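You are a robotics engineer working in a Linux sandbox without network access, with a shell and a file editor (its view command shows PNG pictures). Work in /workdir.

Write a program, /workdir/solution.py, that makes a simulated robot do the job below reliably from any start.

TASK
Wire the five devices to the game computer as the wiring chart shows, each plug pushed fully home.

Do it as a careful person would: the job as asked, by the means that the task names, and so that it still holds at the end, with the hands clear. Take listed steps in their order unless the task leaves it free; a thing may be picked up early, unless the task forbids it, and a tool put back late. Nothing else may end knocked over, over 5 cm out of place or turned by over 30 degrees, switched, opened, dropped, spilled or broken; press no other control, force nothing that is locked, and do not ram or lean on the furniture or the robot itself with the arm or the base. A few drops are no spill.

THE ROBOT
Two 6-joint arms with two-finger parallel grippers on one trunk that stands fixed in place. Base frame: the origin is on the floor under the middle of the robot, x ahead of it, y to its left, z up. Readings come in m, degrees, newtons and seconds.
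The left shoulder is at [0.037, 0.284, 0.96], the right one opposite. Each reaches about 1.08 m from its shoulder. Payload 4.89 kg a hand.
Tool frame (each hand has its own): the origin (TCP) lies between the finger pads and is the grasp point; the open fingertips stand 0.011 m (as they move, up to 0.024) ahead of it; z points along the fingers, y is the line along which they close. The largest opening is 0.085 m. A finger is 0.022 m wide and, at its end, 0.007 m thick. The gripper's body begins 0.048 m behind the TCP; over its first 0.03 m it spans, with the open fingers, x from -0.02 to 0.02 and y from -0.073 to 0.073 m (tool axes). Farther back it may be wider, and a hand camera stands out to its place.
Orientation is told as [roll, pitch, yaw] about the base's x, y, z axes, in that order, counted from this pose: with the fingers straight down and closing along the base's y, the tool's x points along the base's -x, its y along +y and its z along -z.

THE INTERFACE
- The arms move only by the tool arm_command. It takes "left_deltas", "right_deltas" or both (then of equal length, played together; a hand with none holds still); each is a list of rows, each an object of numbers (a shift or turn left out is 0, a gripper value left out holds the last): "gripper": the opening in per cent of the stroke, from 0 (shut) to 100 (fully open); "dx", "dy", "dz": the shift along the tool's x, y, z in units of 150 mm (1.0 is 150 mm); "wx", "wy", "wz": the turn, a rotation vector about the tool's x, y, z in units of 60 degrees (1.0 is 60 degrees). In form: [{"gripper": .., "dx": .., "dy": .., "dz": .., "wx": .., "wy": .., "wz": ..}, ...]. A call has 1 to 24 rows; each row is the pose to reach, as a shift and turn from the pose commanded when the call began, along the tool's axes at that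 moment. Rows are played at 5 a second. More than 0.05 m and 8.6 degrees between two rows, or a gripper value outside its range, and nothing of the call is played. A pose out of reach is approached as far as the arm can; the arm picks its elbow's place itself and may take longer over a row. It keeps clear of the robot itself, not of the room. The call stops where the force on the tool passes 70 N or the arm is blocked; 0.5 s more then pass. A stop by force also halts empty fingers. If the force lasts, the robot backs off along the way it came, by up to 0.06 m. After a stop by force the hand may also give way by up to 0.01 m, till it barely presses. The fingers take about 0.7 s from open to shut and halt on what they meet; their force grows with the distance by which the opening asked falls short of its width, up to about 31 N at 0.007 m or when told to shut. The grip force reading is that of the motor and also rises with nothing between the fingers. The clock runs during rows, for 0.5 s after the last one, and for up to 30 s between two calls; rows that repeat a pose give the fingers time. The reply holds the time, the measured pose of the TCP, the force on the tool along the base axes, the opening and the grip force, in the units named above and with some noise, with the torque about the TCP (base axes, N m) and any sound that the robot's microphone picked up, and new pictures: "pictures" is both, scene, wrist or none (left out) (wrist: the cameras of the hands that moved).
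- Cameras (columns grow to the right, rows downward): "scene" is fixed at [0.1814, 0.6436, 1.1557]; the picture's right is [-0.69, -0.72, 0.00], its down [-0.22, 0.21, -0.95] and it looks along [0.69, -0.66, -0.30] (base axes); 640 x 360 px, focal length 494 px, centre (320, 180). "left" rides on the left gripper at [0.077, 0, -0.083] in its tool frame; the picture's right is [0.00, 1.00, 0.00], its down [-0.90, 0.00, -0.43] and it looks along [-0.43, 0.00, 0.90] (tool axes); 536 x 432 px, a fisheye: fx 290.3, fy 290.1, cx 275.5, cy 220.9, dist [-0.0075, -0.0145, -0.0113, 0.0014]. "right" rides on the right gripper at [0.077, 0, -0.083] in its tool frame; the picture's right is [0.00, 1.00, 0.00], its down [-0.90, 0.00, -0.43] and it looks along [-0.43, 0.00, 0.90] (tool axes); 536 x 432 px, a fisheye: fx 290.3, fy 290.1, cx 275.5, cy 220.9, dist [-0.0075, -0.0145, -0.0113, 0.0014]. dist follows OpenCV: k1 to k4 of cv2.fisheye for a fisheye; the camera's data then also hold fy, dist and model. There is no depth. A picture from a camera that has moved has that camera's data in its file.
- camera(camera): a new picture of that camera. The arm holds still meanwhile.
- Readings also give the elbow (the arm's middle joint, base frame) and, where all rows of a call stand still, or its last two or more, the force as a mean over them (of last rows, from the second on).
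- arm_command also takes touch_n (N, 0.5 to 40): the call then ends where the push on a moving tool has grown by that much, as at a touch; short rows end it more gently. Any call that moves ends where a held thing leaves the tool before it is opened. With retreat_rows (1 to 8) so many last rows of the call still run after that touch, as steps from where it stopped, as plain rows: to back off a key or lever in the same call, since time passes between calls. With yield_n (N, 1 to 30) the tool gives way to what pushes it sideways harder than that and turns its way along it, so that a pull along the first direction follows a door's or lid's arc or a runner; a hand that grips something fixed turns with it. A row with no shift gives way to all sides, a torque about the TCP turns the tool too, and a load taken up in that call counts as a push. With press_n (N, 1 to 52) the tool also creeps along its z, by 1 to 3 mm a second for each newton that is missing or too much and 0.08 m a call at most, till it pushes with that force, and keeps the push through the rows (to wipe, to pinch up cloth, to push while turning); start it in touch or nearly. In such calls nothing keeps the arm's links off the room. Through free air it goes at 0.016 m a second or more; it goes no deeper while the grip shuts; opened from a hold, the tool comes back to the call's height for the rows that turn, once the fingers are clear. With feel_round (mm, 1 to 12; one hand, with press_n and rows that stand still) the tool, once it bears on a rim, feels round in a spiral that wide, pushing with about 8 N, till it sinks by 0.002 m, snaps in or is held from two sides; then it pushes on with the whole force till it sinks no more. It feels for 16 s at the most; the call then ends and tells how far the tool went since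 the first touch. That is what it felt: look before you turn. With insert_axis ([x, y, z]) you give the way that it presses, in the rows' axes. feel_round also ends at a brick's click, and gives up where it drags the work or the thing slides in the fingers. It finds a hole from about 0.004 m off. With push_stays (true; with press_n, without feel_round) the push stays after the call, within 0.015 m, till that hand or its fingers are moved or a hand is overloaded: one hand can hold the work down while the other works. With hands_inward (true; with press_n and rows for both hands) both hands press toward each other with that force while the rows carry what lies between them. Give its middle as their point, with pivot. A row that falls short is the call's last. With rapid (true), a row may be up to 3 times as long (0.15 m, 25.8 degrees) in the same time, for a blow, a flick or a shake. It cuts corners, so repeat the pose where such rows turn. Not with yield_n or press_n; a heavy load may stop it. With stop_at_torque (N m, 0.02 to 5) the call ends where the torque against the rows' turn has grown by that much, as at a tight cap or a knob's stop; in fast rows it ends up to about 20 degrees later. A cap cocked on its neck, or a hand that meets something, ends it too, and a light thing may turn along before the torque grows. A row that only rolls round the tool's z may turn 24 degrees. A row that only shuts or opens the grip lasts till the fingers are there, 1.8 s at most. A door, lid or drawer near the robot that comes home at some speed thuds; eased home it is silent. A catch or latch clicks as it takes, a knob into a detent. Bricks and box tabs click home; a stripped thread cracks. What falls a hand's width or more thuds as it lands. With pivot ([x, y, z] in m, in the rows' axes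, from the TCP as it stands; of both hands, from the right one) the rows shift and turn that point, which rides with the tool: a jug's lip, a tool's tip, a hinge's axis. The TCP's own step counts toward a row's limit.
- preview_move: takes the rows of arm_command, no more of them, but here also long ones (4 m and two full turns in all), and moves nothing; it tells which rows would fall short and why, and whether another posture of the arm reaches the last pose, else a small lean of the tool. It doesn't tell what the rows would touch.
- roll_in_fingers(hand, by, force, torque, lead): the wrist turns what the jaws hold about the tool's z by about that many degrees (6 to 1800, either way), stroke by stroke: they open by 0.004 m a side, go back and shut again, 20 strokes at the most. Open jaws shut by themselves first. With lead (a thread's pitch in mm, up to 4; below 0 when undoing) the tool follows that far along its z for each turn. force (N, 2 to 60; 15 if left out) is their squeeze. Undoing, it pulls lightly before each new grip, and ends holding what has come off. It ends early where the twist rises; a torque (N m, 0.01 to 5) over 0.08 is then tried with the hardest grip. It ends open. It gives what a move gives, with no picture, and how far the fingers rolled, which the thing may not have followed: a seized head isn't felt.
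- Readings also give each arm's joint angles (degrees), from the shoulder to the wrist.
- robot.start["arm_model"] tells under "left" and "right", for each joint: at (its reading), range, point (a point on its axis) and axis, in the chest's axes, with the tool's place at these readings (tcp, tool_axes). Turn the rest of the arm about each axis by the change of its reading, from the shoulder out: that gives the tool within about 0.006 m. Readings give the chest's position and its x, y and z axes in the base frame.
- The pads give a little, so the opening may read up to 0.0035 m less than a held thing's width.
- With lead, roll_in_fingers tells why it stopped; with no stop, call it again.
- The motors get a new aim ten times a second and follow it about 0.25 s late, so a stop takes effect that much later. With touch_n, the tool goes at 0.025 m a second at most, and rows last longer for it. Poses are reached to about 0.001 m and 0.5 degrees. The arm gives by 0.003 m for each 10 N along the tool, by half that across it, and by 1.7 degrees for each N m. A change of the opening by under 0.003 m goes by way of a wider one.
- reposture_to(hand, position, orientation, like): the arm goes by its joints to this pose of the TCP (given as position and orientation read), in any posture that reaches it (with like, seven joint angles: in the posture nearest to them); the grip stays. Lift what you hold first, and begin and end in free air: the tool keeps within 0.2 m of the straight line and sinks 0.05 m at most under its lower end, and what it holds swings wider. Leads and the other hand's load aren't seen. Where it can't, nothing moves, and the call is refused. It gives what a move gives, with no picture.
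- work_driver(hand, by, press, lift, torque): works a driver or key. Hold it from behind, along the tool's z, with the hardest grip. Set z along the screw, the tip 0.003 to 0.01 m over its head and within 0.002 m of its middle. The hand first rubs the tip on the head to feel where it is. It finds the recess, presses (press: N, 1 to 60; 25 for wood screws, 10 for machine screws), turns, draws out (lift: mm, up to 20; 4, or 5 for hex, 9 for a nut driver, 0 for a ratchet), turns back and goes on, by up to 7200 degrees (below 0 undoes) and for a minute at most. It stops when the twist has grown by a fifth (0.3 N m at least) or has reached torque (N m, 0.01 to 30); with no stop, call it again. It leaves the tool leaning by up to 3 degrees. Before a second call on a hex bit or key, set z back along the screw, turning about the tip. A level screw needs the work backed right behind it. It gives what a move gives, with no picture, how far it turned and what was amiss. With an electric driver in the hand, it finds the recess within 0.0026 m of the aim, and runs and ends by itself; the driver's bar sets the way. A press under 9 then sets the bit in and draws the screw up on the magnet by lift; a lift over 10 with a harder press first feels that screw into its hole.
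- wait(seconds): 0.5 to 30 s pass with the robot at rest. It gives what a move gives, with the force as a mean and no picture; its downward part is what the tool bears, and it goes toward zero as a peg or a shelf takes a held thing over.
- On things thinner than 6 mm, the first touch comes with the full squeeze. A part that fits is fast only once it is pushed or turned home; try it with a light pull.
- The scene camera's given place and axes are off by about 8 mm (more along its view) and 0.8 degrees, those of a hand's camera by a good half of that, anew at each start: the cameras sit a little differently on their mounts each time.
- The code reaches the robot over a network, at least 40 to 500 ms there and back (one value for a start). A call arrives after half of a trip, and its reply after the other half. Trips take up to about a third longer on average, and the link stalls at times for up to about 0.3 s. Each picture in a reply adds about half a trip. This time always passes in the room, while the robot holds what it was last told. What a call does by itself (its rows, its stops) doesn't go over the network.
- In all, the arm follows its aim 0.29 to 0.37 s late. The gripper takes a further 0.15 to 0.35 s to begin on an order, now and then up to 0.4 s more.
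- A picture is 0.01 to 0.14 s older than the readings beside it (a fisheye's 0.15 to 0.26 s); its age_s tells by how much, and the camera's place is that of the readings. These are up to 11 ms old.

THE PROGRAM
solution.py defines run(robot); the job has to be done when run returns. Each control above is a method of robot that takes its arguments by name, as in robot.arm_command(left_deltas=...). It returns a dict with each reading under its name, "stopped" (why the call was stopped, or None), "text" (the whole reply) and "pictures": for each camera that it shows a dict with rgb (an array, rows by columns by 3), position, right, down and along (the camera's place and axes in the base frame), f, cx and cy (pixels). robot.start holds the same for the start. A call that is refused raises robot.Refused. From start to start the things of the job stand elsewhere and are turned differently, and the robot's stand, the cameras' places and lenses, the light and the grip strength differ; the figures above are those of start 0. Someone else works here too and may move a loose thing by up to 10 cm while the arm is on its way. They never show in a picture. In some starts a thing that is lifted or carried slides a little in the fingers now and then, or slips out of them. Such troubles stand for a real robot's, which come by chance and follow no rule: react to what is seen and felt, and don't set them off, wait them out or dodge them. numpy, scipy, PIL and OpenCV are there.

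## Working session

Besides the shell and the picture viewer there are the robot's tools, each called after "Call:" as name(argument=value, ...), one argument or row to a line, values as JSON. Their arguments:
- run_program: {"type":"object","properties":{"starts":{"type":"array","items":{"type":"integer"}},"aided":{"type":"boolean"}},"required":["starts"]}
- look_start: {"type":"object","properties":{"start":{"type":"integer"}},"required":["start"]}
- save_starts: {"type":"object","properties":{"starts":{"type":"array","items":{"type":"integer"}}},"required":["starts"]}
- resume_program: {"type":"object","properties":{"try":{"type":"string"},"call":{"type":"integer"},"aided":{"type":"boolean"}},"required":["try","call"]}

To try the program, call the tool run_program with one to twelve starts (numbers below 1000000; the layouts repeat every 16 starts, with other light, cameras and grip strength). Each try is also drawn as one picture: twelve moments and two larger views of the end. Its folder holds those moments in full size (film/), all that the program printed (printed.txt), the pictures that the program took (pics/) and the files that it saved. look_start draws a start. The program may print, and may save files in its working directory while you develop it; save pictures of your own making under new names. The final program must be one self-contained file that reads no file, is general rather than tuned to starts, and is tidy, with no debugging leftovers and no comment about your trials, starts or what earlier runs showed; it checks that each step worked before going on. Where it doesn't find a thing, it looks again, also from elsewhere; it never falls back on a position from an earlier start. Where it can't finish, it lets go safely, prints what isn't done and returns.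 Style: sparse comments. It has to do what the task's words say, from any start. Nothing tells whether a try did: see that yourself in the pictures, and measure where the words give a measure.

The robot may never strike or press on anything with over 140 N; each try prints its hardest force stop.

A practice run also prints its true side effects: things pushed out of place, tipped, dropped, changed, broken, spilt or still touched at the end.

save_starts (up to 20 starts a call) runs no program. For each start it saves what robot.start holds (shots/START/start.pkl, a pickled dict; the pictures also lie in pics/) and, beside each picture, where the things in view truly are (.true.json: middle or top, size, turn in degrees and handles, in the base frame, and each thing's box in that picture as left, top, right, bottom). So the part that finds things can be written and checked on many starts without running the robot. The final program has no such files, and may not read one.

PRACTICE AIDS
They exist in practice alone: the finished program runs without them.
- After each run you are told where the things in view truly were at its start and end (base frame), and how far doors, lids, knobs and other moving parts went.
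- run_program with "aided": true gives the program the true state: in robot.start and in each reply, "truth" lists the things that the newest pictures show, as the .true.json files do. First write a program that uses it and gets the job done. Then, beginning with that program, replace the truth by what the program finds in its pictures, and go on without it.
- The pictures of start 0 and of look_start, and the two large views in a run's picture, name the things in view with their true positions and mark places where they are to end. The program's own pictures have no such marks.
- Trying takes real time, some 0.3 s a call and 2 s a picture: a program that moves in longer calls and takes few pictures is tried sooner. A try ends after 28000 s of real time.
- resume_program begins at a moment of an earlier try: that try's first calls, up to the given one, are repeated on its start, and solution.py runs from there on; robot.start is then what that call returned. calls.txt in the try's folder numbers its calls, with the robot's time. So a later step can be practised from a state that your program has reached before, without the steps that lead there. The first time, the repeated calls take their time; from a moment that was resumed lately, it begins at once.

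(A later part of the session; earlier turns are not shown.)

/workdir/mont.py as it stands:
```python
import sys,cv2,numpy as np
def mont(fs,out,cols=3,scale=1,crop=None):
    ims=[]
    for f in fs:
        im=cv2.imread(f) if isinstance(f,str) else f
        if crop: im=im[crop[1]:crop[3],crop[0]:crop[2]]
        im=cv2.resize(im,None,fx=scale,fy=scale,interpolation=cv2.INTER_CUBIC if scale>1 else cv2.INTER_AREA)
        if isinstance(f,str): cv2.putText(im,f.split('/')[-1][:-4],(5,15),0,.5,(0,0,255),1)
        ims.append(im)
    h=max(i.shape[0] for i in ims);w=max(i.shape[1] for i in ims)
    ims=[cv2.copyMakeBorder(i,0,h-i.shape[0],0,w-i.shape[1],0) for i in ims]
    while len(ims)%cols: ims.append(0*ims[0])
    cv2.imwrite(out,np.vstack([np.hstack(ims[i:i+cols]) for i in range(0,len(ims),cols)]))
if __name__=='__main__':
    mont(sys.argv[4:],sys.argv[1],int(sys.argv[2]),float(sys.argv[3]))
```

View /workdir/v/a.png

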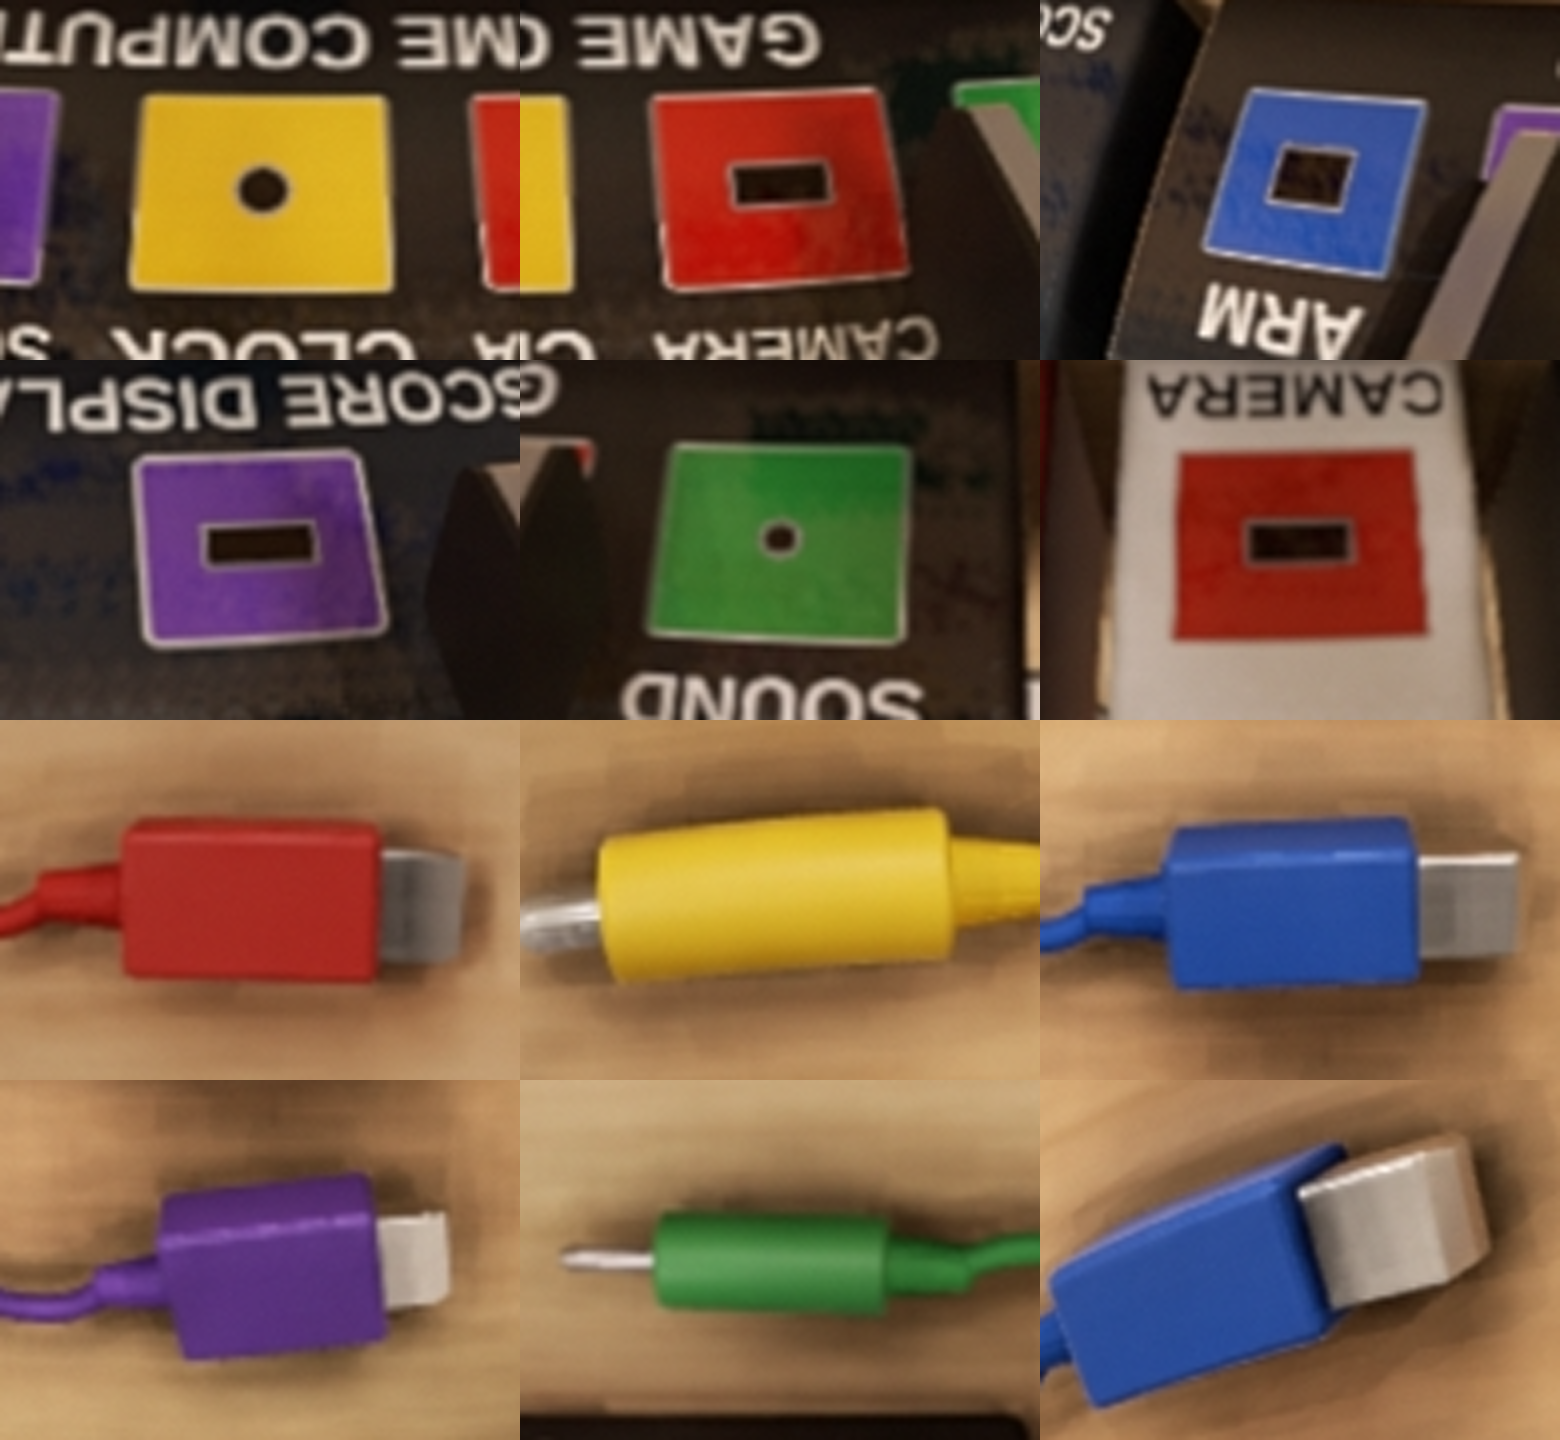

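```bash
cd /workdir; cat > t1.py <<'E'
import pickle,cv2,numpy as np
from scipy.spatial.transform import Rotation as Rot
from scipy.optimize import least_squares
log=pickle.load(open('runs/003_start0/log.pkl','rb'))
R0=np.diag([-1.,1,-1])
def rot(rpy): return Rot.from_euler('xyz',rpy,degrees=True).as_matrix()@R0
V=[]
for r in log:
    for h,p in (r.get('pictures') or {}).items():
        if h+'_position' in r:
            R=rot(r[h+'_orientation']);t=np.array(r[h+'_position'])
            C=np.array([p['right'],p['down'],p['along']]).T
            print(h,np.round(R.T@(p['position']-t),4),np.round(Rot.from_matrix(R.T@C).as_rotvec(degrees=True),2),p['age_s'])
        V.append((h,p))
def proj(p,X,cal=np.zeros(6)):
    C=np.array([p['right'],p['down'],p['along']]).T
    q=((X-p['position'])@C-cal[:3])@Rot.from_rotvec(cal[3:]).as_matrix()
    r=np.hypot(q[...,0],q[...,1]);th=np.arctan2(r,q[...,2]);k=p['dist']
    s=th*(1+k[0]*th**2+k[1]*th**4+k[2]*th**6+k[3]*th**8)/np.maximum(r,1e-9)
    return np.stack([p['f']*q[...,0]*s+p['cx'],p['fy']*q[...,1]*s+p['cy']],-1)
man={0:dict(gd=(339,259),rd=(279,260),yd=(209,260),gc=(142,259),rc=(116,258),yc=(92,257),pc=(69,256),bc=(49,254)),
1:dict(bd=(164,263),pd=(268,265),bc=(353,265),pc=(388,264),yc=(420,262),rc=(448,261),gc=(471,259),yd=(513,255)),
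2:dict(gd=(231,296),rd=(114,289),yd=(31,276)),3:dict(rd=(287,295),gc=(35,279)),4:dict(gc=(225,295),yc=(86,285),pc=(41,279),rd=(499,277)),
5:dict(gc=(310,299),rc=(243,314),yd=(475,246)),6:dict(gc=(460,275)),7:dict(yc=(179,397),gc=(326,394)),
10:dict(bd=(118,292),pd=(345,298),bc=(487,285)),11:dict(bc=(358,297),yc=(486,285),bd=(22,276)),12:dict(yc=(270,300),rc=(355,299),bc=(117,292),pd=(18,275)),
13:dict(bc=(221,395),pc=(292,398),yc=(363,393)),14:dict(bc=(75,249),pc=(117,295)),15:dict(pd=(69,332),yd=(504,328))}
obs=[]
for i,m in man.items():
    im=V[i][1]['rgb'].astype(np.float32)
    for k,(x,y) in m.items():
        n=5 if i<2 else 10
        wx=n*(2 if k[0] in 'rpb' else 1) if i>=2 else 6
        wy=3 if i<2 else n+2
        for _ in range(3):
            xi,yi=int(round(x)),int(round(y))
            w=im[yi-wy:yi+wy+1,xi-wx:xi+wx+1]; ch=w.max(2)-w.min(2)
            d=np.clip(1-ch/np.percentile(ch,85)*1.4,0,1)
            yy,xx=np.mgrid[-wy:wy+1,-wx:wx+1]
            x,y=xi+(d*xx).sum()/d.sum(),yi+(d*yy).sum()/d.sum()
        obs.append((i,k,x,y))
K=sorted({o[1] for o in obs})
def res(v):
    return np.concatenate([proj(V[i][1],v[12+3*K.index(k):][:3],v[:6] if V[i][0]=='left' else v[6:12])-(x,y) for i,k,x,y in obs]+[v[:12]/np.tile([.004]*3+[.008]*3,2)*.2])
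v=np.r_[np.zeros(12),np.tile([.9,0,.775],len(K))]
v=least_squares(res,v).x
v=least_squares(res,v,loss='soft_l1',f_scale=.3).x
print(np.round(v[:12]*1000,1))
for k in K: print(k,np.round(v[12+3*K.index(k):][:3],4))
e=res(v)
for j,o in enumerate(obs): print(o[:2],np.round(e[2*j:2*j+2],2),end='; ')
pickle.dump((V,v,K),open('t1.pkl','wb'))
E
python3 t1.py
```

```text
left [ 0.077  -0.0003 -0.0822] [-20.15 -20.05  88.4 ] 0.168
right [ 0.0772 -0.0001 -0.0839] [-20.13 -20.06  88.42] 0.238
left [ 0.0771 -0.     -0.082 ] [-20.12 -20.14  88.4 ] 0.186
left [ 0.0769 -0.0005 -0.0824] [-20.16 -20.11  88.38] 0.164
left [ 0.0772 -0.0004 -0.0822] [-20.14 -20.1   88.37] 0.174
left [ 0.0768  0.     -0.0823] [-20.1  -20.09  88.46] 0.167
left [ 0.0768  0.0003 -0.0821] [-20.05 -19.9   88.54] 0.177
left [ 0.0765 -0.0003 -0.0821] [-20.09 -20.13  88.4 ] 0.178
left [ 0.0768 -0.0004 -0.0823] [-20.12 -20.16  88.43] 0.183
left [ 0.0766 -0.     -0.0824] [-20.11 -20.13  88.39] 0.165
right [ 0.077  -0.0001 -0.0838] [-20.12 -20.09  88.44] 0.214
right [ 0.0772 -0.0003 -0.0841] [-20.11 -20.15  88.41] 0.229
right [ 0.0769 -0.0001 -0.084 ] [-20.14 -20.09  88.39] 0.231
right [ 0.0773 -0.0003 -0.0837] [-20.16 -20.07  88.41] 0.211
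right [ 0.0768  0.0006 -0.0837] [-19.81 -20.12  88.36] 0.231
right [ 0.0769 -0.0002 -0.084 ] [-20.11 -20.04  88.39] 0.208Traceback (most recent call last):
  File "/workdir/t1.py", line 37, in <module>
    d=np.clip(1-ch/np.percentile(ch,85)*1.4,0,1)
                   ~~~~~~~~~~~~~^^^^^^^
    return _quantile_unchecked(
        a, q, axis, out, overwrite_input, method, keepdims, weights)
    return _ureduce(a,
                    func=_quantile_ureduce_func,
    ...<5 lines>...
                    overwrite_input=overwrite_input,
                    method=method)
    r = func(a, **kwargs)
    result = _quantile(arr,
                       quantiles=q,
    ...<2 lines>...
                       out=out,
                       weights=wgt)
    slices_having_nans = np.isnan(arr[-1, ...])
                                  ~~~^^^^^^^^^
IndexError: index -1 is out of bounds for axis 0 with size 0
```

```bash
cd /workdir; sed -i 's/,pd=(18,275))/)/; s/,bd=(22,276))/)/; s/^            print(h,np.round(R.T.*/            pass/' t1.py; python3 t1.py
```

```text
[  4.    2.7   4.3  -6.1 -34.4  26.  -10.2  -2.7   3.1  -2.   -9.6  -0.3]
bc [ 0.8899 -0.1676  0.7772]
bd [ 0.8896 -0.4081  0.7763]
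gc [0.8851 0.0231 0.7794]
gd [0.9097 0.2706 0.7679]
pc [ 0.8877 -0.1218  0.7772]
pd [ 0.8895 -0.2717  0.7772]
rc [ 0.8903 -0.0282  0.7769]
rd [0.8958 0.2012 0.7749]
yc [ 0.8925 -0.0745  0.7759]
yd [0.8814 0.1121 0.7809]
(0, 'gd') [0.44 2.29]; (0, 'rd') [ 5.86 -0.03]; (0, 'yd') [ 0.52 -3.09]; (0, 'gc') [ 5.22 -0.6 ]; (0, 'rc') [4.22 0.94]; (0, 'yc') [-6.09 -0.4 ]; (0, 'pc') [-2.74 -0.44]; (0, 'bc') [-0.17  1.3 ]; (1, 'bd') [-1.49 -0.31]; (1, 'pd') [ 0.74 -0.39]; (1, 'bc') [ 0.32 -0.13]; (1, 'pc') [ 0.71 -1.41]; (1, 'yc') [0.14 0.05]; (1, 'rc') [ 0.98 -0.56]; (1, 'gc') [-3.61  0.54]; (1, 'yd') [-9.84  1.35]; (2, 'gd') [-0.12 -0.16]; (2, 'rd') [-0.64 -0.18]; (2, 'yd') [-7.31  0.95]; (3, 'rd') [0.3  0.35]; (3, 'gc') [-0.23  1.64]; (4, 'gc') [ 0.6  -0.21]; (4, 'yc') [0.18 1.05]; (4, 'pc') [ 4.33 -0.28]; (4, 'rd') [-12.68  -0.1 ]; (5, 'gc') [ 0.32 -1.07]; (5, 'rc') [-0.04  1.19]; (5, 'yd') [ 0.01 -3.72]; (6, 'gc') [-0.34  0.28]; (7, 'yc') [-0.77 -0.4 ]; (7, 'gc') [-5.76 28.38]; (10, 'bd') [0.18 0.09]; (10, 'pd') [-0.17 -0.03]; (10, 'bc') [ 1.55 -0.1 ]; (11, 'bc') [-1.55 -0.01]; (11, 'yc') [-2.1  -0.12]; (12, 'yc') [ 0.14 -0.23]; (12, 'rc') [-0.16 -0.42]; (12, 'bc') [0.1  1.27]; (13, 'bc') [0.09 1.51]; (13, 'pc') [-0.32 -0.1 ]; (13, 'yc') [0.6  1.28]; (14, 'bc') [ 0.29 -5.86]; (14, 'pc') [-0.59 12.35]; (15, 'pd') [-0.03  0.36]; (15, 'yd') [-0.18  1.95]; 
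```

```bash
cd /workdir; cat > solution.py <<'E'
import numpy as np, pickle, time
from scipy.spatial.transform import Rotation as Rot
R0=np.diag([-1.,1,-1])
def rot(rpy): return Rot.from_euler('xyz',rpy,degrees=True).as_matrix()@R0
def lean(yaw,tilt): return rot([0,-tilt,yaw])
class B:
    def __init__(s,robot):
        s.r=robot; s.st=dict(robot.start); s.log=[dict(robot.start)]; s.cmd={h:s.pose(h) for h in ('left','right')}
    def pose(s,h): return np.array(s.st[h+'_position']),rot(s.st[h+'_orientation'])
    def upd(s,r):
        s.st.update(r); s.log.append(dict(r)); return r
    def move(s,G,g=None,pic=False,hold=2,**kw):
        D={};n=2
        for h,(p,R) in G.items():
            p0,Ra=s.cmd[h]
            d=Ra.T@(np.array(p)-p0); w=Rot.from_matrix(Ra.T@R).as_rotvec(degrees=True)
            n=max(n,int(max(np.linalg.norm(d)/0.045,np.linalg.norm(w)/8,0))+1); D[h]=d,w
        A={}
        for h,(d,w) in D.items():
            rows=[]
            for i in range(1,n+1):
                a=i/n
                row=dict(zip(['dx','dy','dz','wx','wy','wz'],map(float,list(d*a/.15)+list(w*a/60))))
                if g is not None: row['gripper']=g
                rows.append(row)
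            A[h+'_deltas']=rows+[rows[-1]]*hold
        r=s.upd(s.r.arm_command(**A,pictures='wrist' if pic else 'none',**kw))
        for h,(p,R) in G.items():
            s.cmd[h]=np.array(p),R
            p1,R1=s.pose(h)
            print(h,'t',r['time'],'err',np.round((p1-p)*1000,1),np.round(Rot.from_matrix(R1@R.T).as_rotvec(degrees=True),2),r['stopped'] or '')
        return r
def run(robot):
    b=B(robot)
    b.move({'left':([0.72,0.35,0.95],lean(0,25)),'right':([0.72,0.0,0.95],lean(0,25))},pic=True)
    b.move({'left':([0.72,0.05,0.95],lean(0,25)),'right':([0.72,-0.3,0.95],lean(0,25))},pic=True)
    b.move({'left':([0.78,0.2,0.83],lean(0,30)),'right':([0.78,-0.15,0.83],lean(0,30))},pic=True)
    pickle.dump(b.log,open('log.pkl','wb'))
E
```

```text
(no output)
```

Call:
run_program(
  starts=[0,1,4,6,9,13],
)

```text
start 0: the program ran to its end; ended at 8 s after 3 calls; force stops 0; side effects: none; picture: runs/004_start0/film.png
truly, at the start (base frame, m): green lead middle [0.854, 0.208, 0.743]; green plug middle [0.852, 0.021, 0.746], turned 176.0 degrees; green plug middle [0.877, 0.396, 0.746], turned -4.0 degrees; red lead middle [0.794, 0.183, 0.743]; red plug middle [0.784, -0.002, 0.745], turned 177.0 degrees; red plug middle [0.803, 0.369, 0.745], turned -3.0 degrees; yellow lead middle [0.712, 0.095, 0.743]; yellow plug middle [0.725, -0.09, 0.746], turned -176.0 degrees; yellow plug middle [0.699, 0.28, 0.746], turned 4.0 degrees; purple lead middle [0.838, -0.31, 0.743]; purple plug middle [0.812, -0.126, 0.746], turned 8.0 degrees; purple plug middle [0.864, -0.494, 0.746], turned -172.0 degrees; blue lead middle [0.777, -0.316, 0.743]; blue plug middle [0.768, -0.128, 0.747], turned 3.0 degrees; blue plug middle [0.785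, -0.503, 0.747], turned -177.0 degrees
truly, at the end (base frame, m): green lead middle [0.854, 0.208, 0.743]; green plug middle [0.852, 0.021, 0.746], turned 176.0 degrees; green plug middle [0.877, 0.396, 0.746], turned -4.0 degrees; red lead middle [0.794, 0.183, 0.743]; red plug middle [0.784, -0.002, 0.745], turned 177.0 degrees; red plug middle [0.803, 0.369, 0.745], turned -3.0 degrees; yellow lead middle [0.712, 0.095, 0.743]; yellow plug middle [0.725, -0.09, 0.746], turned -176.0 degrees; yellow plug middle [0.699, 0.28, 0.746], turned 4.0 degrees; purple lead middle [0.838, -0.31, 0.743]; purple plug middle [0.812, -0.126, 0.746], turned 8.0 degrees; purple plug middle [0.864, -0.494, 0.746], turned -172.0 degrees; blue lead middle [0.777, -0.316, 0.743]; blue plug middle [0.768, -0.128, 0.747], turned 3.0 degrees; blue plug middle [0.785, -0.503, 0.747], turned -177.0 degrees; wiring chart middle [1.143, -0.004, 0.926], turned -80.0 degrees
left t 2.4 err [-2.  -0.6  2.1] [-0.  -0.1 -0.2] 
right t 2.4 err [-2.8 -0.2 -2.1] [-0.09 -0.    0.06] 
left t 5.1 err [-1.9 -0.4 -1.1] [-0.  -0.1 -0.2] 
right t 5.1 err [-1.4  0.9 -2.2] [ 0.  -0.   0.1] 
left t 7.4 err [ 1.1  1.3 -0.6] [0.  0.  0.1] 
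right t 7.4 err [-1.3  0.1 -1.8] [-0.17  0.1  -0.1 ]

start 1: the program ran to its end; ended at 8 s after 3 calls; force stops 0; side effects: none; picture: runs/004_start1/film.png
truly, at the start (base frame, m): green lead middle [0.824, 0.337, 0.743]; green plug middle [0.86, 0.152, 0.746], turned -169.0 degrees; green plug middle [0.788, 0.521, 0.746], turned 11.0 degrees; red lead middle [0.698, 0.203, 0.743]; red plug middle [0.7, 0.018, 0.745], turned -179.0 degrees; red plug middle [0.696, 0.389, 0.745], turned 1.0 degrees; yellow lead middle [0.734, 0.365, 0.743]; yellow plug middle [0.74, 0.18, 0.746], turned -178.0 degrees; yellow plug middle [0.729, 0.551, 0.746], turned 2.0 degrees; purple lead middle [0.825, -0.164, 0.743]; purple plug middle [0.823, 0.021, 0.746], turned 1.0 degrees; purple plug middle [0.827, -0.35, 0.746], turned -179.0 degrees; blue lead middle [0.744, -0.137, 0.743]; blue plug middle [0.78, 0.048, 0.747], turned -11.0 degrees; blue plug middle [0.709, -0.321, 0.747], turned 169.0 degrees
truly, at the end (base frame, m): green lead middle [0.824, 0.337, 0.743]; green plug middle [0.86, 0.152, 0.746], turned -169.0 degrees; green plug middle [0.788, 0.521, 0.746], turned 11.0 degrees; red lead middle [0.698, 0.203, 0.743]; red plug middle [0.7, 0.018, 0.745], turned -179.0 degrees; red plug middle [0.696, 0.389, 0.745], turned 1.0 degrees; yellow lead middle [0.734, 0.365, 0.743]; yellow plug middle [0.74, 0.18, 0.746], turned -178.0 degrees; yellow plug middle [0.729, 0.551, 0.746], turned 2.0 degrees; purple lead middle [0.825, -0.164, 0.743]; purple plug middle [0.823, 0.021, 0.746], turned 1.0 degrees; purple plug middle [0.827, -0.35, 0.746], turned -179.0 degrees; blue lead middle [0.744, -0.137, 0.743]; blue plug middle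 [0.78, 0.048, 0.747], turned -11.0 degrees; blue plug middle [0.709, -0.321, 0.747], turned 169.0 degrees; wiring chart middle [1.125, 0.072, 0.926], turned -81.0 degrees
left t 2.5 err [-0.7 -0.3  1.8] [-0.   0.3  0.2] 
right t 2.5 err [-1.4  1.  -0.6] [-0.09 -0.1   0.06] 
left t 5.5 err [-0.7 -1.3  2.3] [-0.   0.3  0.2] 
right t 5.5 err [-0.6  0.4  1.1] [-0.09 -0.1  -0.04] 
left t 8.0 err [-5.8  0.7  0.4] [0.09 0.1  0.05] 
right t 8.0 err [-0.4 -2.7 -0.7] [-0.  -0.2 -0.2]

start 4: the program ran to its end; ended at 9 s after 3 calls; force stops 0; side effects: none; picture: runs/004_start4/film.png
truly, at the start (base frame, m): green lead middle [0.781, 0.206, 0.743]; green plug middle [0.782, 0.018, 0.746], turned -179.0 degrees; green plug middle [0.779, 0.394, 0.746], turned 1.0 degrees; red lead middle [0.748, 0.18, 0.743]; red plug middle [0.748, -0.005, 0.745], turned -180.0 degrees; red plug middle [0.747, 0.366, 0.745], turned 0.0 degrees; yellow lead middle [0.671, 0.171, 0.743]; yellow plug middle [0.682, -0.014, 0.746], turned -177.0 degrees; yellow plug middle [0.661, 0.357, 0.746], turned 3.0 degrees; purple lead middle [0.739, -0.332, 0.743]; purple plug middle [0.676, -0.158, 0.746], turned 19.0 degrees; purple plug middle [0.802, -0.506, 0.746], turned -160.0 degrees; blue lead middle [0.752, -0.24, 0.744]; blue plug middle [0.784, -0.056, 0.747], turned -11.0 degrees; blue plug middle [0.713, -0.422, 0.747], turned 166.0 degrees
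truly, at the end (base frame, m): green lead middle [0.781, 0.206, 0.743]; green plug middle [0.782, 0.018, 0.746], turned -179.0 degrees; green plug middle [0.779, 0.394, 0.746], turned 1.0 degrees; red lead middle [0.748, 0.18, 0.743]; red plug middle [0.748, -0.005, 0.745], turned -180.0 degrees; red plug middle [0.747, 0.366, 0.745], turned 0.0 degrees; yellow lead middle [0.671, 0.171, 0.743]; yellow plug middle [0.682, -0.014, 0.746], turned -177.0 degrees; yellow plug middle [0.661, 0.357, 0.746], turned 3.0 degrees; purple lead middle [0.739, -0.332, 0.743]; purple plug middle [0.676, -0.158, 0.746], turned 19.0 degrees; purple plug middle [0.802, -0.506, 0.746], turned -160.0 degrees; blue lead middle [0.752, -0.24, 0.744]; blue plug middle [0.784, -0.056, 0.747], turned -11.0 degrees; blue plug middle [0.713, -0.422, 0.747], turned 166.0 degrees; wiring chart middle [1.079, -0.066, 0.926], turned -97.0 degrees
left t 2.8 err [0.8 0.2 3. ] [-0.  -0.  -0.2] 
right t 2.8 err [-0.7  3.8  1.7] [ 0.18 -0.   -0.12] 
left t 6.0 err [-0.7 -0.2  0.6] [ 0.   0.1 -0.2] 
right t 6.0 err [-0.3  1.   0.6] [ 0.18 -0.   -0.12] 
left t 8.8 err [ 1.8 -0.6  0.5] [ 0.09 -0.   -0.05] 
right t 8.8 err [-0.5 -2.8  0.4] [-0.17  0.2   0.  ]

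start 6: the program ran to its end; ended at 8 s after 3 calls; force stops 0; side effects: none; picture: runs/004_start6/film.png
truly, at the start (base frame, m): green lead middle [0.657, 0.01, 0.743]; green plug middle [0.645, -0.178, 0.746], turned 176.0 degrees; green plug middle [0.669, 0.197, 0.746], turned -4.0 degrees; red lead middle [0.754, 0.097, 0.743]; red plug middle [0.752, -0.089, 0.745], turned 179.0 degrees; red plug middle [0.756, 0.282, 0.745], turned -1.0 degrees; yellow lead middle [0.702, -0.002, 0.743]; yellow plug middle [0.694, -0.187, 0.746], turned 177.0 degrees; yellow plug middle [0.711, 0.184, 0.746], turned -3.0 degrees; purple lead middle [0.809, -0.4, 0.745]; purple plug middle [0.79, -0.213, 0.746], turned 10.0 degrees; purple plug middle [0.855, -0.578, 0.746], turned -170.0 degrees; blue lead middle [0.775, -0.351, 0.743]; blue plug middle [0.744, -0.166, 0.747], turned 9.0 degrees; blue plug middle [0.805, -0.536, 0.747], turned -171.0 degrees
truly, at the end (base frame, m): green lead middle [0.657, 0.01, 0.743]; green plug middle [0.645, -0.178, 0.746], turned 176.0 degrees; green plug middle [0.669, 0.197, 0.746], turned -4.0 degrees; red lead middle [0.754, 0.097, 0.743]; red plug middle [0.752, -0.089, 0.745], turned 179.0 degrees; red plug middle [0.756, 0.282, 0.745], turned -1.0 degrees; yellow lead middle [0.702, -0.002, 0.743]; yellow plug middle [0.694, -0.187, 0.746], turned 177.0 degrees; yellow plug middle [0.711, 0.184, 0.746], turned -3.0 degrees; purple lead middle [0.809, -0.4, 0.745]; purple plug middle [0.79, -0.213, 0.746], turned 10.0 degrees; purple plug middle [0.855, -0.578, 0.746], turned -170.0 degrees; blue lead middle [0.775, -0.351, 0.743]; blue plug middle [0.744, -0.166, 0.747], turned 9.0 degrees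; blue plug middle [0.805, -0.536, 0.747], turned -171.0 degrees; wiring chart middle [1.081, -0.148, 0.926], turned -77.0 degrees
left t 2.8 err [0.2 0.1 0.3] [ 0.18  0.1  -0.12] 
right t 2.8 err [-1.7 -0.2 -1.2] [-0.18 -0.    0.02] 
left t 5.5 err [ 0.1  1.1 -0.8] [-0.09 -0.   -0.04] 
right t 5.5 err [ 0.9  1.3 -0.7] [-0.18 -0.    0.02] 
left t 7.8 err [ 0.5  0.5 -2.2] [-0.26 -0.   -0.15] 
right t 7.8 err [2.  1.1 0. ] [ 0.17 -0.   -0.1 ]

start 9: the program ran to its end; ended at 8 s after 3 calls; force stops 0; side effects: none; picture: runs/004_start9/film.png
truly, at the start (base frame, m): green lead middle [0.831, 0.152, 0.743]; green plug middle [0.832, -0.036, 0.746], turned -179.0 degrees; green plug middle [0.829, 0.34, 0.746], turned 1.0 degrees; red lead middle [0.699, 0.105, 0.743]; red plug middle [0.713, -0.08, 0.745], turned -176.0 degrees; red plug middle [0.686, 0.29, 0.745], turned 4.0 degrees; yellow lead middle [0.778, 0.102, 0.743]; yellow plug middle [0.789, -0.083, 0.746], turned -177.0 degrees; yellow plug middle [0.768, 0.288, 0.746], turned 3.0 degrees; purple lead middle [0.863, -0.359, 0.743]; purple plug middle [0.837, -0.171, 0.746], turned 16.0 degrees; purple plug middle [0.937, -0.528, 0.746], turned -164.0 degrees; blue lead middle [0.815, -0.375, 0.743]; blue plug middle [0.777, -0.191, 0.747], turned 12.0 degrees; blue plug middle [0.853, -0.558, 0.747], turned -168.0 degrees
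truly, at the end (base frame, m): green lead middle [0.831, 0.152, 0.743]; green plug middle [0.832, -0.036, 0.746], turned -179.0 degrees; green plug middle [0.829, 0.34, 0.746], turned 1.0 degrees; red lead middle [0.699, 0.105, 0.743]; red plug middle [0.713, -0.08, 0.745], turned -176.0 degrees; red plug middle [0.686, 0.29, 0.745], turned 4.0 degrees; yellow lead middle [0.778, 0.102, 0.743]; yellow plug middle [0.789, -0.083, 0.746], turned -177.0 degrees; yellow plug middle [0.768, 0.288, 0.746], turned 3.0 degrees; purple lead middle [0.863, -0.359, 0.743]; purple plug middle [0.837, -0.171, 0.746], turned 16.0 degrees; purple plug middle [0.937, -0.528, 0.746], turned -164.0 degrees; blue lead middle [0.815, -0.375, 0.743]; blue plug middle [0.777, -0.191, 0.747], turned 12.0 degrees; blue plug middle [0.853, -0.558, 0.747], turned -168.0 degrees; wiring chart middle [1.151, -0.053, 0.926], turned -81.0 degrees
left t 2.9 err [-1.1  1.   1.4] [-0.18  0.2  -0.18] 
right t 2.9 err [-2.7  0.7 -0.8] [ 0.18  0.2  -0.22] 
left t 5.6 err [-0.7 -1.9  0.6] [-0.18  0.2  -0.08] 
right t 5.6 err [-0.3  1.4  1. ] [-0.09 -0.2  -0.04] 
left t 7.8 err [ 0.5 -0.3  1.4] [ 0.  -0.1  0.2] 
right t 7.8 err [-1.2 -1.5 -0.3] [0.09 0.1  0.05]

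start 13: the program ran to its end; ended at 8 s after 3 calls; force stops 0; side effects: none; picture: runs/004_start13/film.png
truly, at the start (base frame, m): green lead middle [0.713, 0.123, 0.743]; green plug middle [0.648, -0.052, 0.746], turned 164.0 degrees; green plug middle [0.798, 0.289, 0.746], turned -31.0 degrees; red lead middle [0.636, -0.002, 0.743]; red plug middle [0.627, -0.187, 0.745], turned 177.0 degrees; red plug middle [0.644, 0.183, 0.745], turned -3.0 degrees; yellow lead middle [0.726, 0.144, 0.745]; yellow plug middle [0.711, -0.039, 0.746], turned 169.0 degrees; yellow plug middle [0.702, 0.327, 0.746], turned 16.0 degrees; purple lead middle [0.769, -0.324, 0.743]; purple plug middle [0.768, -0.139, 0.746], turned 0.0 degrees; purple plug middle [0.77, -0.51, 0.746], turned -180.0 degrees; blue lead middle [0.695, -0.338, 0.743]; blue plug middle [0.677, -0.152, 0.747], turned 6.0 degrees; blue plug middle [0.713, -0.525, 0.747], turned -174.0 degrees
truly, at the end (base frame, m): green lead middle [0.713, 0.123, 0.743]; green plug middle [0.648, -0.052, 0.746], turned 164.0 degrees; green plug middle [0.798, 0.289, 0.746], turned -31.0 degrees; red lead middle [0.636, -0.002, 0.743]; red plug middle [0.627, -0.187, 0.745], turned 177.0 degrees; red plug middle [0.644, 0.183, 0.745], turned -3.0 degrees; yellow lead middle [0.726, 0.144, 0.745]; yellow plug middle [0.711, -0.039, 0.746], turned 169.0 degrees; yellow plug middle [0.702, 0.327, 0.746], turned 16.0 degrees; purple lead middle [0.769, -0.324, 0.743]; purple plug middle [0.768, -0.139, 0.746], turned 0.0 degrees; purple plug middle [0.77, -0.51, 0.746], turned -180.0 degrees; blue lead middle [0.695, -0.338, 0.743]; blue plug middle [0.677, -0.152, 0.747], turned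 6.0 degrees; blue plug middle [0.713, -0.525, 0.747], turned -174.0 degrees; wiring chart middle [1.107, -0.06, 0.926], turned -101.0 degrees
left t 2.7 err [1.8 0.2 1.5] [ 0.   0.1 -0.2] 
right t 2.7 err [-0.3  2.8 -4.4] [-0.  -0.  -0.1] 
left t 5.4 err [-0.8  0.2  2.3] [ 0.   0.1 -0.2] 
right t 5.4 err [-0.9 -2.2  0.3] [ 0.09 -0.   -0.06] 
left t 7.7 err [-1.   0.   2.2] [-0.09  0.2  -0.25] 
right t 7.7 err [ 1.3  2.  -1.1] [ 0.17 -0.    0.1 ]
```

```bash
cd /workdir; ls runs
```

```text
002_start1
003_start0
004_start0
004_start1
004_start13
004_start4
004_start6
004_start9
```

```bash
cd /workdir; python3 - <<'E'
s=open('solution.py').read()
s=s[:s.index('def run')]+'''
def run(robot):
    import sys
    sys.stdout=open('out.txt','w')
    b=B(robot)
    def w(n):
        for i in range(n):
            r=b.upd(robot.wait(seconds=0.5)); print('   ',r['time'],np.round((b.pose('left')[0]-b.cmd['left'][0])*1000,1),r['left_orientation'],r['left_force'],r['left_torque'])
    w(2)
    P=np.array([0.80,0.2,0.83])
    b.move({'left':(P,lean(0,20))},hold=0); w(5)
    for d in [(1,0,0),(1,0,0),(-1,0,0),(-1,0,0),(0,.5,0),(0,.5,0),(0,-.5,0),(0,-.5,0),(0,0,.5),(0,0,.5),(0,0,-.5),(0,0,-.5),(0,0,10),(0,0,-10),(10,0,0),(-10,0,0),(0,40,0),(0,-40,0)]:
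        P=P+np.array(d)/1000; print(d,end=' ')
        b.move({'left':(P,lean(0,20))},hold=0); w(1)
    b.move({'left':(P+(0,0.2,0.1),lean(60,20))},hold=0); w(3)
    b.move({'left':(P,lean(0,20))},hold=0); w(3)
    print(b.st['text'])
    sys.stdout.close(); sys.stdout=sys.__stdout__
'''
open('solution.py','w').write(s)
E
```

```text
(no output)
```

Call:
run_program(
  starts=[1],
)

```text
start 1: the program ran to its end; ended at 67 s after 52 calls; force stops 0; side effects: none; picture: runs/005_start1/film.png
truly, at the start (base frame, m): green lead middle [0.824, 0.337, 0.743]; green plug middle [0.86, 0.152, 0.746], turned -169.0 degrees; green plug middle [0.788, 0.521, 0.746], turned 11.0 degrees; red lead middle [0.698, 0.203, 0.743]; red plug middle [0.7, 0.018, 0.745], turned -179.0 degrees; red plug middle [0.696, 0.389, 0.745], turned 1.0 degrees; yellow lead middle [0.734, 0.365, 0.743]; yellow plug middle [0.74, 0.18, 0.746], turned -178.0 degrees; yellow plug middle [0.729, 0.551, 0.746], turned 2.0 degrees; purple lead middle [0.825, -0.164, 0.743]; purple plug middle [0.823, 0.021, 0.746], turned 1.0 degrees; purple plug middle [0.827, -0.35, 0.746], turned -179.0 degrees; blue lead middle [0.744, -0.137, 0.743]; blue plug middle [0.78, 0.048, 0.747], turned -11.0 degrees; blue plug middle [0.709, -0.321, 0.747], turned 169.0 degrees
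truly, at the end (base frame, m): green lead middle [0.824, 0.337, 0.743]; green plug middle [0.86, 0.152, 0.746], turned -169.0 degrees; green plug middle [0.788, 0.521, 0.746], turned 11.0 degrees; red lead middle [0.698, 0.203, 0.743]; red plug middle [0.7, 0.018, 0.745], turned -179.0 degrees; red plug middle [0.696, 0.389, 0.745], turned 1.0 degrees; yellow lead middle [0.734, 0.365, 0.743]; yellow plug middle [0.74, 0.18, 0.746], turned -178.0 degrees; yellow plug middle [0.729, 0.551, 0.746], turned 2.0 degrees; purple lead middle [0.825, -0.164, 0.743]; purple plug middle [0.823, 0.021, 0.746], turned 1.0 degrees; purple plug middle [0.827, -0.35, 0.746], turned -179.0 degrees; blue lead middle [0.744, -0.137, 0.743]; blue plug middle [0.78, 0.048, 0.747], turned -11.0 degrees; blue plug middle [0.709, -0.321, 0.747], turned 169.0 degrees; wiring chart middle [1.125, 0.072, 0.926], turned -81.0 degrees
```

```bash
cd /workdir; cat runs/005_start1/out.txt | cut -c1-110 | head -62
```

```text
    1.1 [ 0.   0.  -0.1] [0.0, 0.0, 0.0] [0.2, -0.4, 1.6] [0.01, -0.03, 0.01]
    2.4 [ 0.   0.  -0.1] [0.0, 0.0, 0.0] [-0.6, -0.2, 0.6] [-0.01, 0.02, 0.01]
left t 4.9 err [-1.8 -0.5  2.3] [ 0.09  0.3  -0.07] 
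    6.1 [-1.7 -0.3  2.3] [0.0, -19.9, -0.1] [0.5, -0.1, 0.1] [-0.01, -0.01, 0.01]
    7.3 [-1.7 -0.3  2.3] [0.0, -19.9, -0.1] [0.0, 0.6, -0.8] [0.01, -0.01, 0.0]
    8.6 [-1.7 -0.3  2.3] [0.0, -19.9, -0.1] [-0.6, 0.2, -0.2] [0.01, -0.03, -0.01]
    9.8 [-1.7 -0.3  2.3] [0.0, -19.9, -0.1] [0.3, 0.4, -0.4] [-0.03, 0.01, -0.04]
    10.9 [-1.7 -0.3  2.3] [0.0, -19.9, -0.1] [1.0, -1.6, -0.3] [0.0, 0.0, -0.01]
(1, 0, 0) left t 12.1 err [-1.2 -0.4  1.2] [ 0.   0.1 -0.1] 
    13.3 [-1.2 -0.4  1.2] [0.0, -19.9, -0.1] [0.5, -0.2, -0.3] [0.02, -0.02, 0.01]
(1, 0, 0) left t 14.6 err [0.2 0.3 0.1] [ 0.   0.1 -0.1] 
    15.8 [0.1 0.2 0.1] [0.0, -19.9, -0.1] [-0.5, -0.7, -0.5] [0.02, 0.01, -0.02]
(-1, 0, 0) left t 17.0 err [ 0.1 -0.5  0.2] [ 0.   0.1 -0.1] 
    18.2 [ 0.2 -0.4  0.2] [0.0, -19.9, -0.1] [0.0, 0.2, 1.0] [0.04, -0.01, -0.01]
(-1, 0, 0) left t 19.4 err [ 0.  -0.1 -0.1] [ 0.   0.1 -0.1] 
    20.6 [ 0.  -0.1 -0.1] [0.0, -19.9, -0.1] [-0.6, 0.7, -0.2] [-0.02, -0.01, -0.01]
(0, 0.5, 0) left t 21.8 err [-0.7  0.3 -1.2] [ 0.   0.1 -0.1] 
    23.0 [-0.8  0.2 -1.2] [0.0, -19.9, -0.1] [0.1, 0.6, -0.7] [-0.01, -0.01, 0.02]
(0, 0.5, 0) left t 24.2 err [-0.1  0.2  0. ] [ 0.   0.1 -0.1] 
    25.4 [-0.1  0.1  0. ] [0.0, -19.9, -0.1] [0.0, 0.2, 0.5] [0.0, 0.0, 0.0]
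(0, -0.5, 0) left t 26.6 err [-0.1  0.6  0. ] [ 0.   0.1 -0.1] 
    27.8 [-0.2  0.6  0. ] [0.0, -19.9, -0.1] [0.5, -0.5, 0.5] [0.0, 0.03, -0.01]
(0, -0.5, 0) left t 29.0 err [-0.8  0.3 -0.2] [ 0.   0.1 -0.1] 
    30.2 [-0.8  0.2 -0.2] [0.0, -19.9, -0.1] [0.8, 0.1, -0.4] [-0.02, 0.0, -0.01]
(0, 0, 0.5) left t 31.5 err [-0.3 -0.6  0.6] [ 0.   0.1 -0.1] 
    32.7 [-0.3 -0.6  0.5] [0.0, -19.9, -0.1] [-0.4, 0.1, -0.1] [-0.03, 0.0, 0.02]
(0, 0, 0.5) left t 33.9 err [-1.  -1.2 -0.1] [ 0.   0.1 -0.1] 
    35.3 [-1.  -1.2 -0.1] [0.0, -19.9, -0.1] [0.0, -0.1, 0.3] [0.01, 0.01, 0.02]
(0, 0, -0.5) left t 36.5 err [-0.2 -0.4 -0.5] [ 0.   0.1 -0.1] 
    37.7 [-0.2 -0.5 -0.6] [0.0, -19.9, -0.1] [0.1, -0.3, 0.3] [-0.02, -0.01, -0.03]
(0, 0, -0.5) left t 38.9 err [-0.2 -0.5 -0.1] [ 0.   0.1 -0.1] 
    40.1 [-0.2 -0.5 -0.1] [0.0, -19.9, -0.1] [-0.4, -0.5, -1.4] [-0.01, 0.05, 0.01]
(0, 0, 10) left t 41.4 err [ 0.5 -1.2 -0.9] [ 0.   0.1 -0.1] 
    42.6 [ 0.4 -1.2 -1. ] [0.0, -19.9, -0.1] [-0.1, 0.7, -0.4] [0.02, 0.0, -0.01]
(0, 0, -10) left t 43.8 err [-0.4 -0.4 -0.3] [ 0.   0.1 -0.1] 
    45.0 [-0.3 -0.5 -0.2] [0.0, -19.9, -0.1] [0.2, 0.2, -0.2] [-0.02, 0.05, -0.02]
(10, 0, 0) left t 46.2 err [-0.2  1.5 -0.9] [ 0.   0.2 -0.1] 
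    47.4 [-0.3  1.4 -0.7] [0.0, -19.9, -0.1] [-0.1, -0.2, 0.2] [0.0, -0.03, -0.03]
(-10, 0, 0) left t 48.6 err [0.1 1.2 0.5] [ 0.   0.1 -0.1] 
    49.9 [0.2 1.2 0.5] [0.0, -19.9, -0.1] [0.0, 0.3, -0.3] [0.0, -0.01, -0.01]
(0, 40, 0) left t 51.0 err [-1.2  2.   1.1] [-0.09  0.1  -0.13] 
    52.2 [-1.3  1.8  0.7] [0.0, -19.9, -0.1] [0.0, -0.3, 0.6] [0.01, 0.04, 0.0]
(0, -40, 0) left t 53.5 err [-1.2  0.4  0.4] [ 0.09  0.2  -0.07] 
    54.6 [-1.2  0.3  0.4] [0.0, -19.9, -0.1] [0.3, 0.7, 0.5] [-0.03, 0.0, 0.0]
left t 57.0 err [-0.6  0.1  1. ] [-0.31 -0.15  0.2 ] 
    58.2 [-0.5  0.   1.3] [-0.2, -19.8, 60.2] [0.0, -0.4, -0.3] [0.01, -0.03, -0.02]
    59.4 [-0.5  0.   1.3] [-0.2, -19.8, 60.2] [0.4, 0.0, -0.9] [0.0, 0.0, -0.01]
    60.6 [-0.5  0.   1.3] [-0.2, -19.8, 60.2] [1.2, -0.8, -0.3] [0.03, 0.02, 0.02]
left t 63.2 err [ 0.6 -1.   0.3] [ 0.  -0.3  0.1] 
    64.4 [ 0.7 -0.7  0.2] [0.0, -20.3, 0.2] [0.3, -0.4, 0.2] [0.01, -0.02, -0.06]
    65.6 [ 0.7 -0.7  0.2] [0.0, -20.3, 0.2] [0.2, -0.4, 0.0] [0.01, -0.02, -0.01]
    66.8 [ 0.7 -0.7  0.2] [0.0, -20.3, 0.2] [-0.3, 0.3, 0.0] [0.03, 0.02, -0.02]
time: 66.8
left_position: [0.8007, 0.1993, 0.8302]
left_orientation: [0.0, -20.3, 0.2]
left_force: [-0.3, 0.3, 0.0]
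left_mean force: [0.06, 0.46, -0.2]
left_torque: [0.03, 0.02, -0.02]
left_grip_width: 0.0854
left_grip_force: 0.1
left_joint angles: [7.4, 42.2, 0.0, 87.8, 150.1, 92.6, 7.2]
left_elbow: [0.3417, 0.3746, 1.2738]
```

```bash
cd /workdir; python3 mont.py v/a.png 4 0.75 $(for s in 1 4 6 9; do ls runs/004_start$s/pics/*.png | grep -v 000_ | sed -n '1p;4p;5p;6p'; done)
```

```text
(no output)
```

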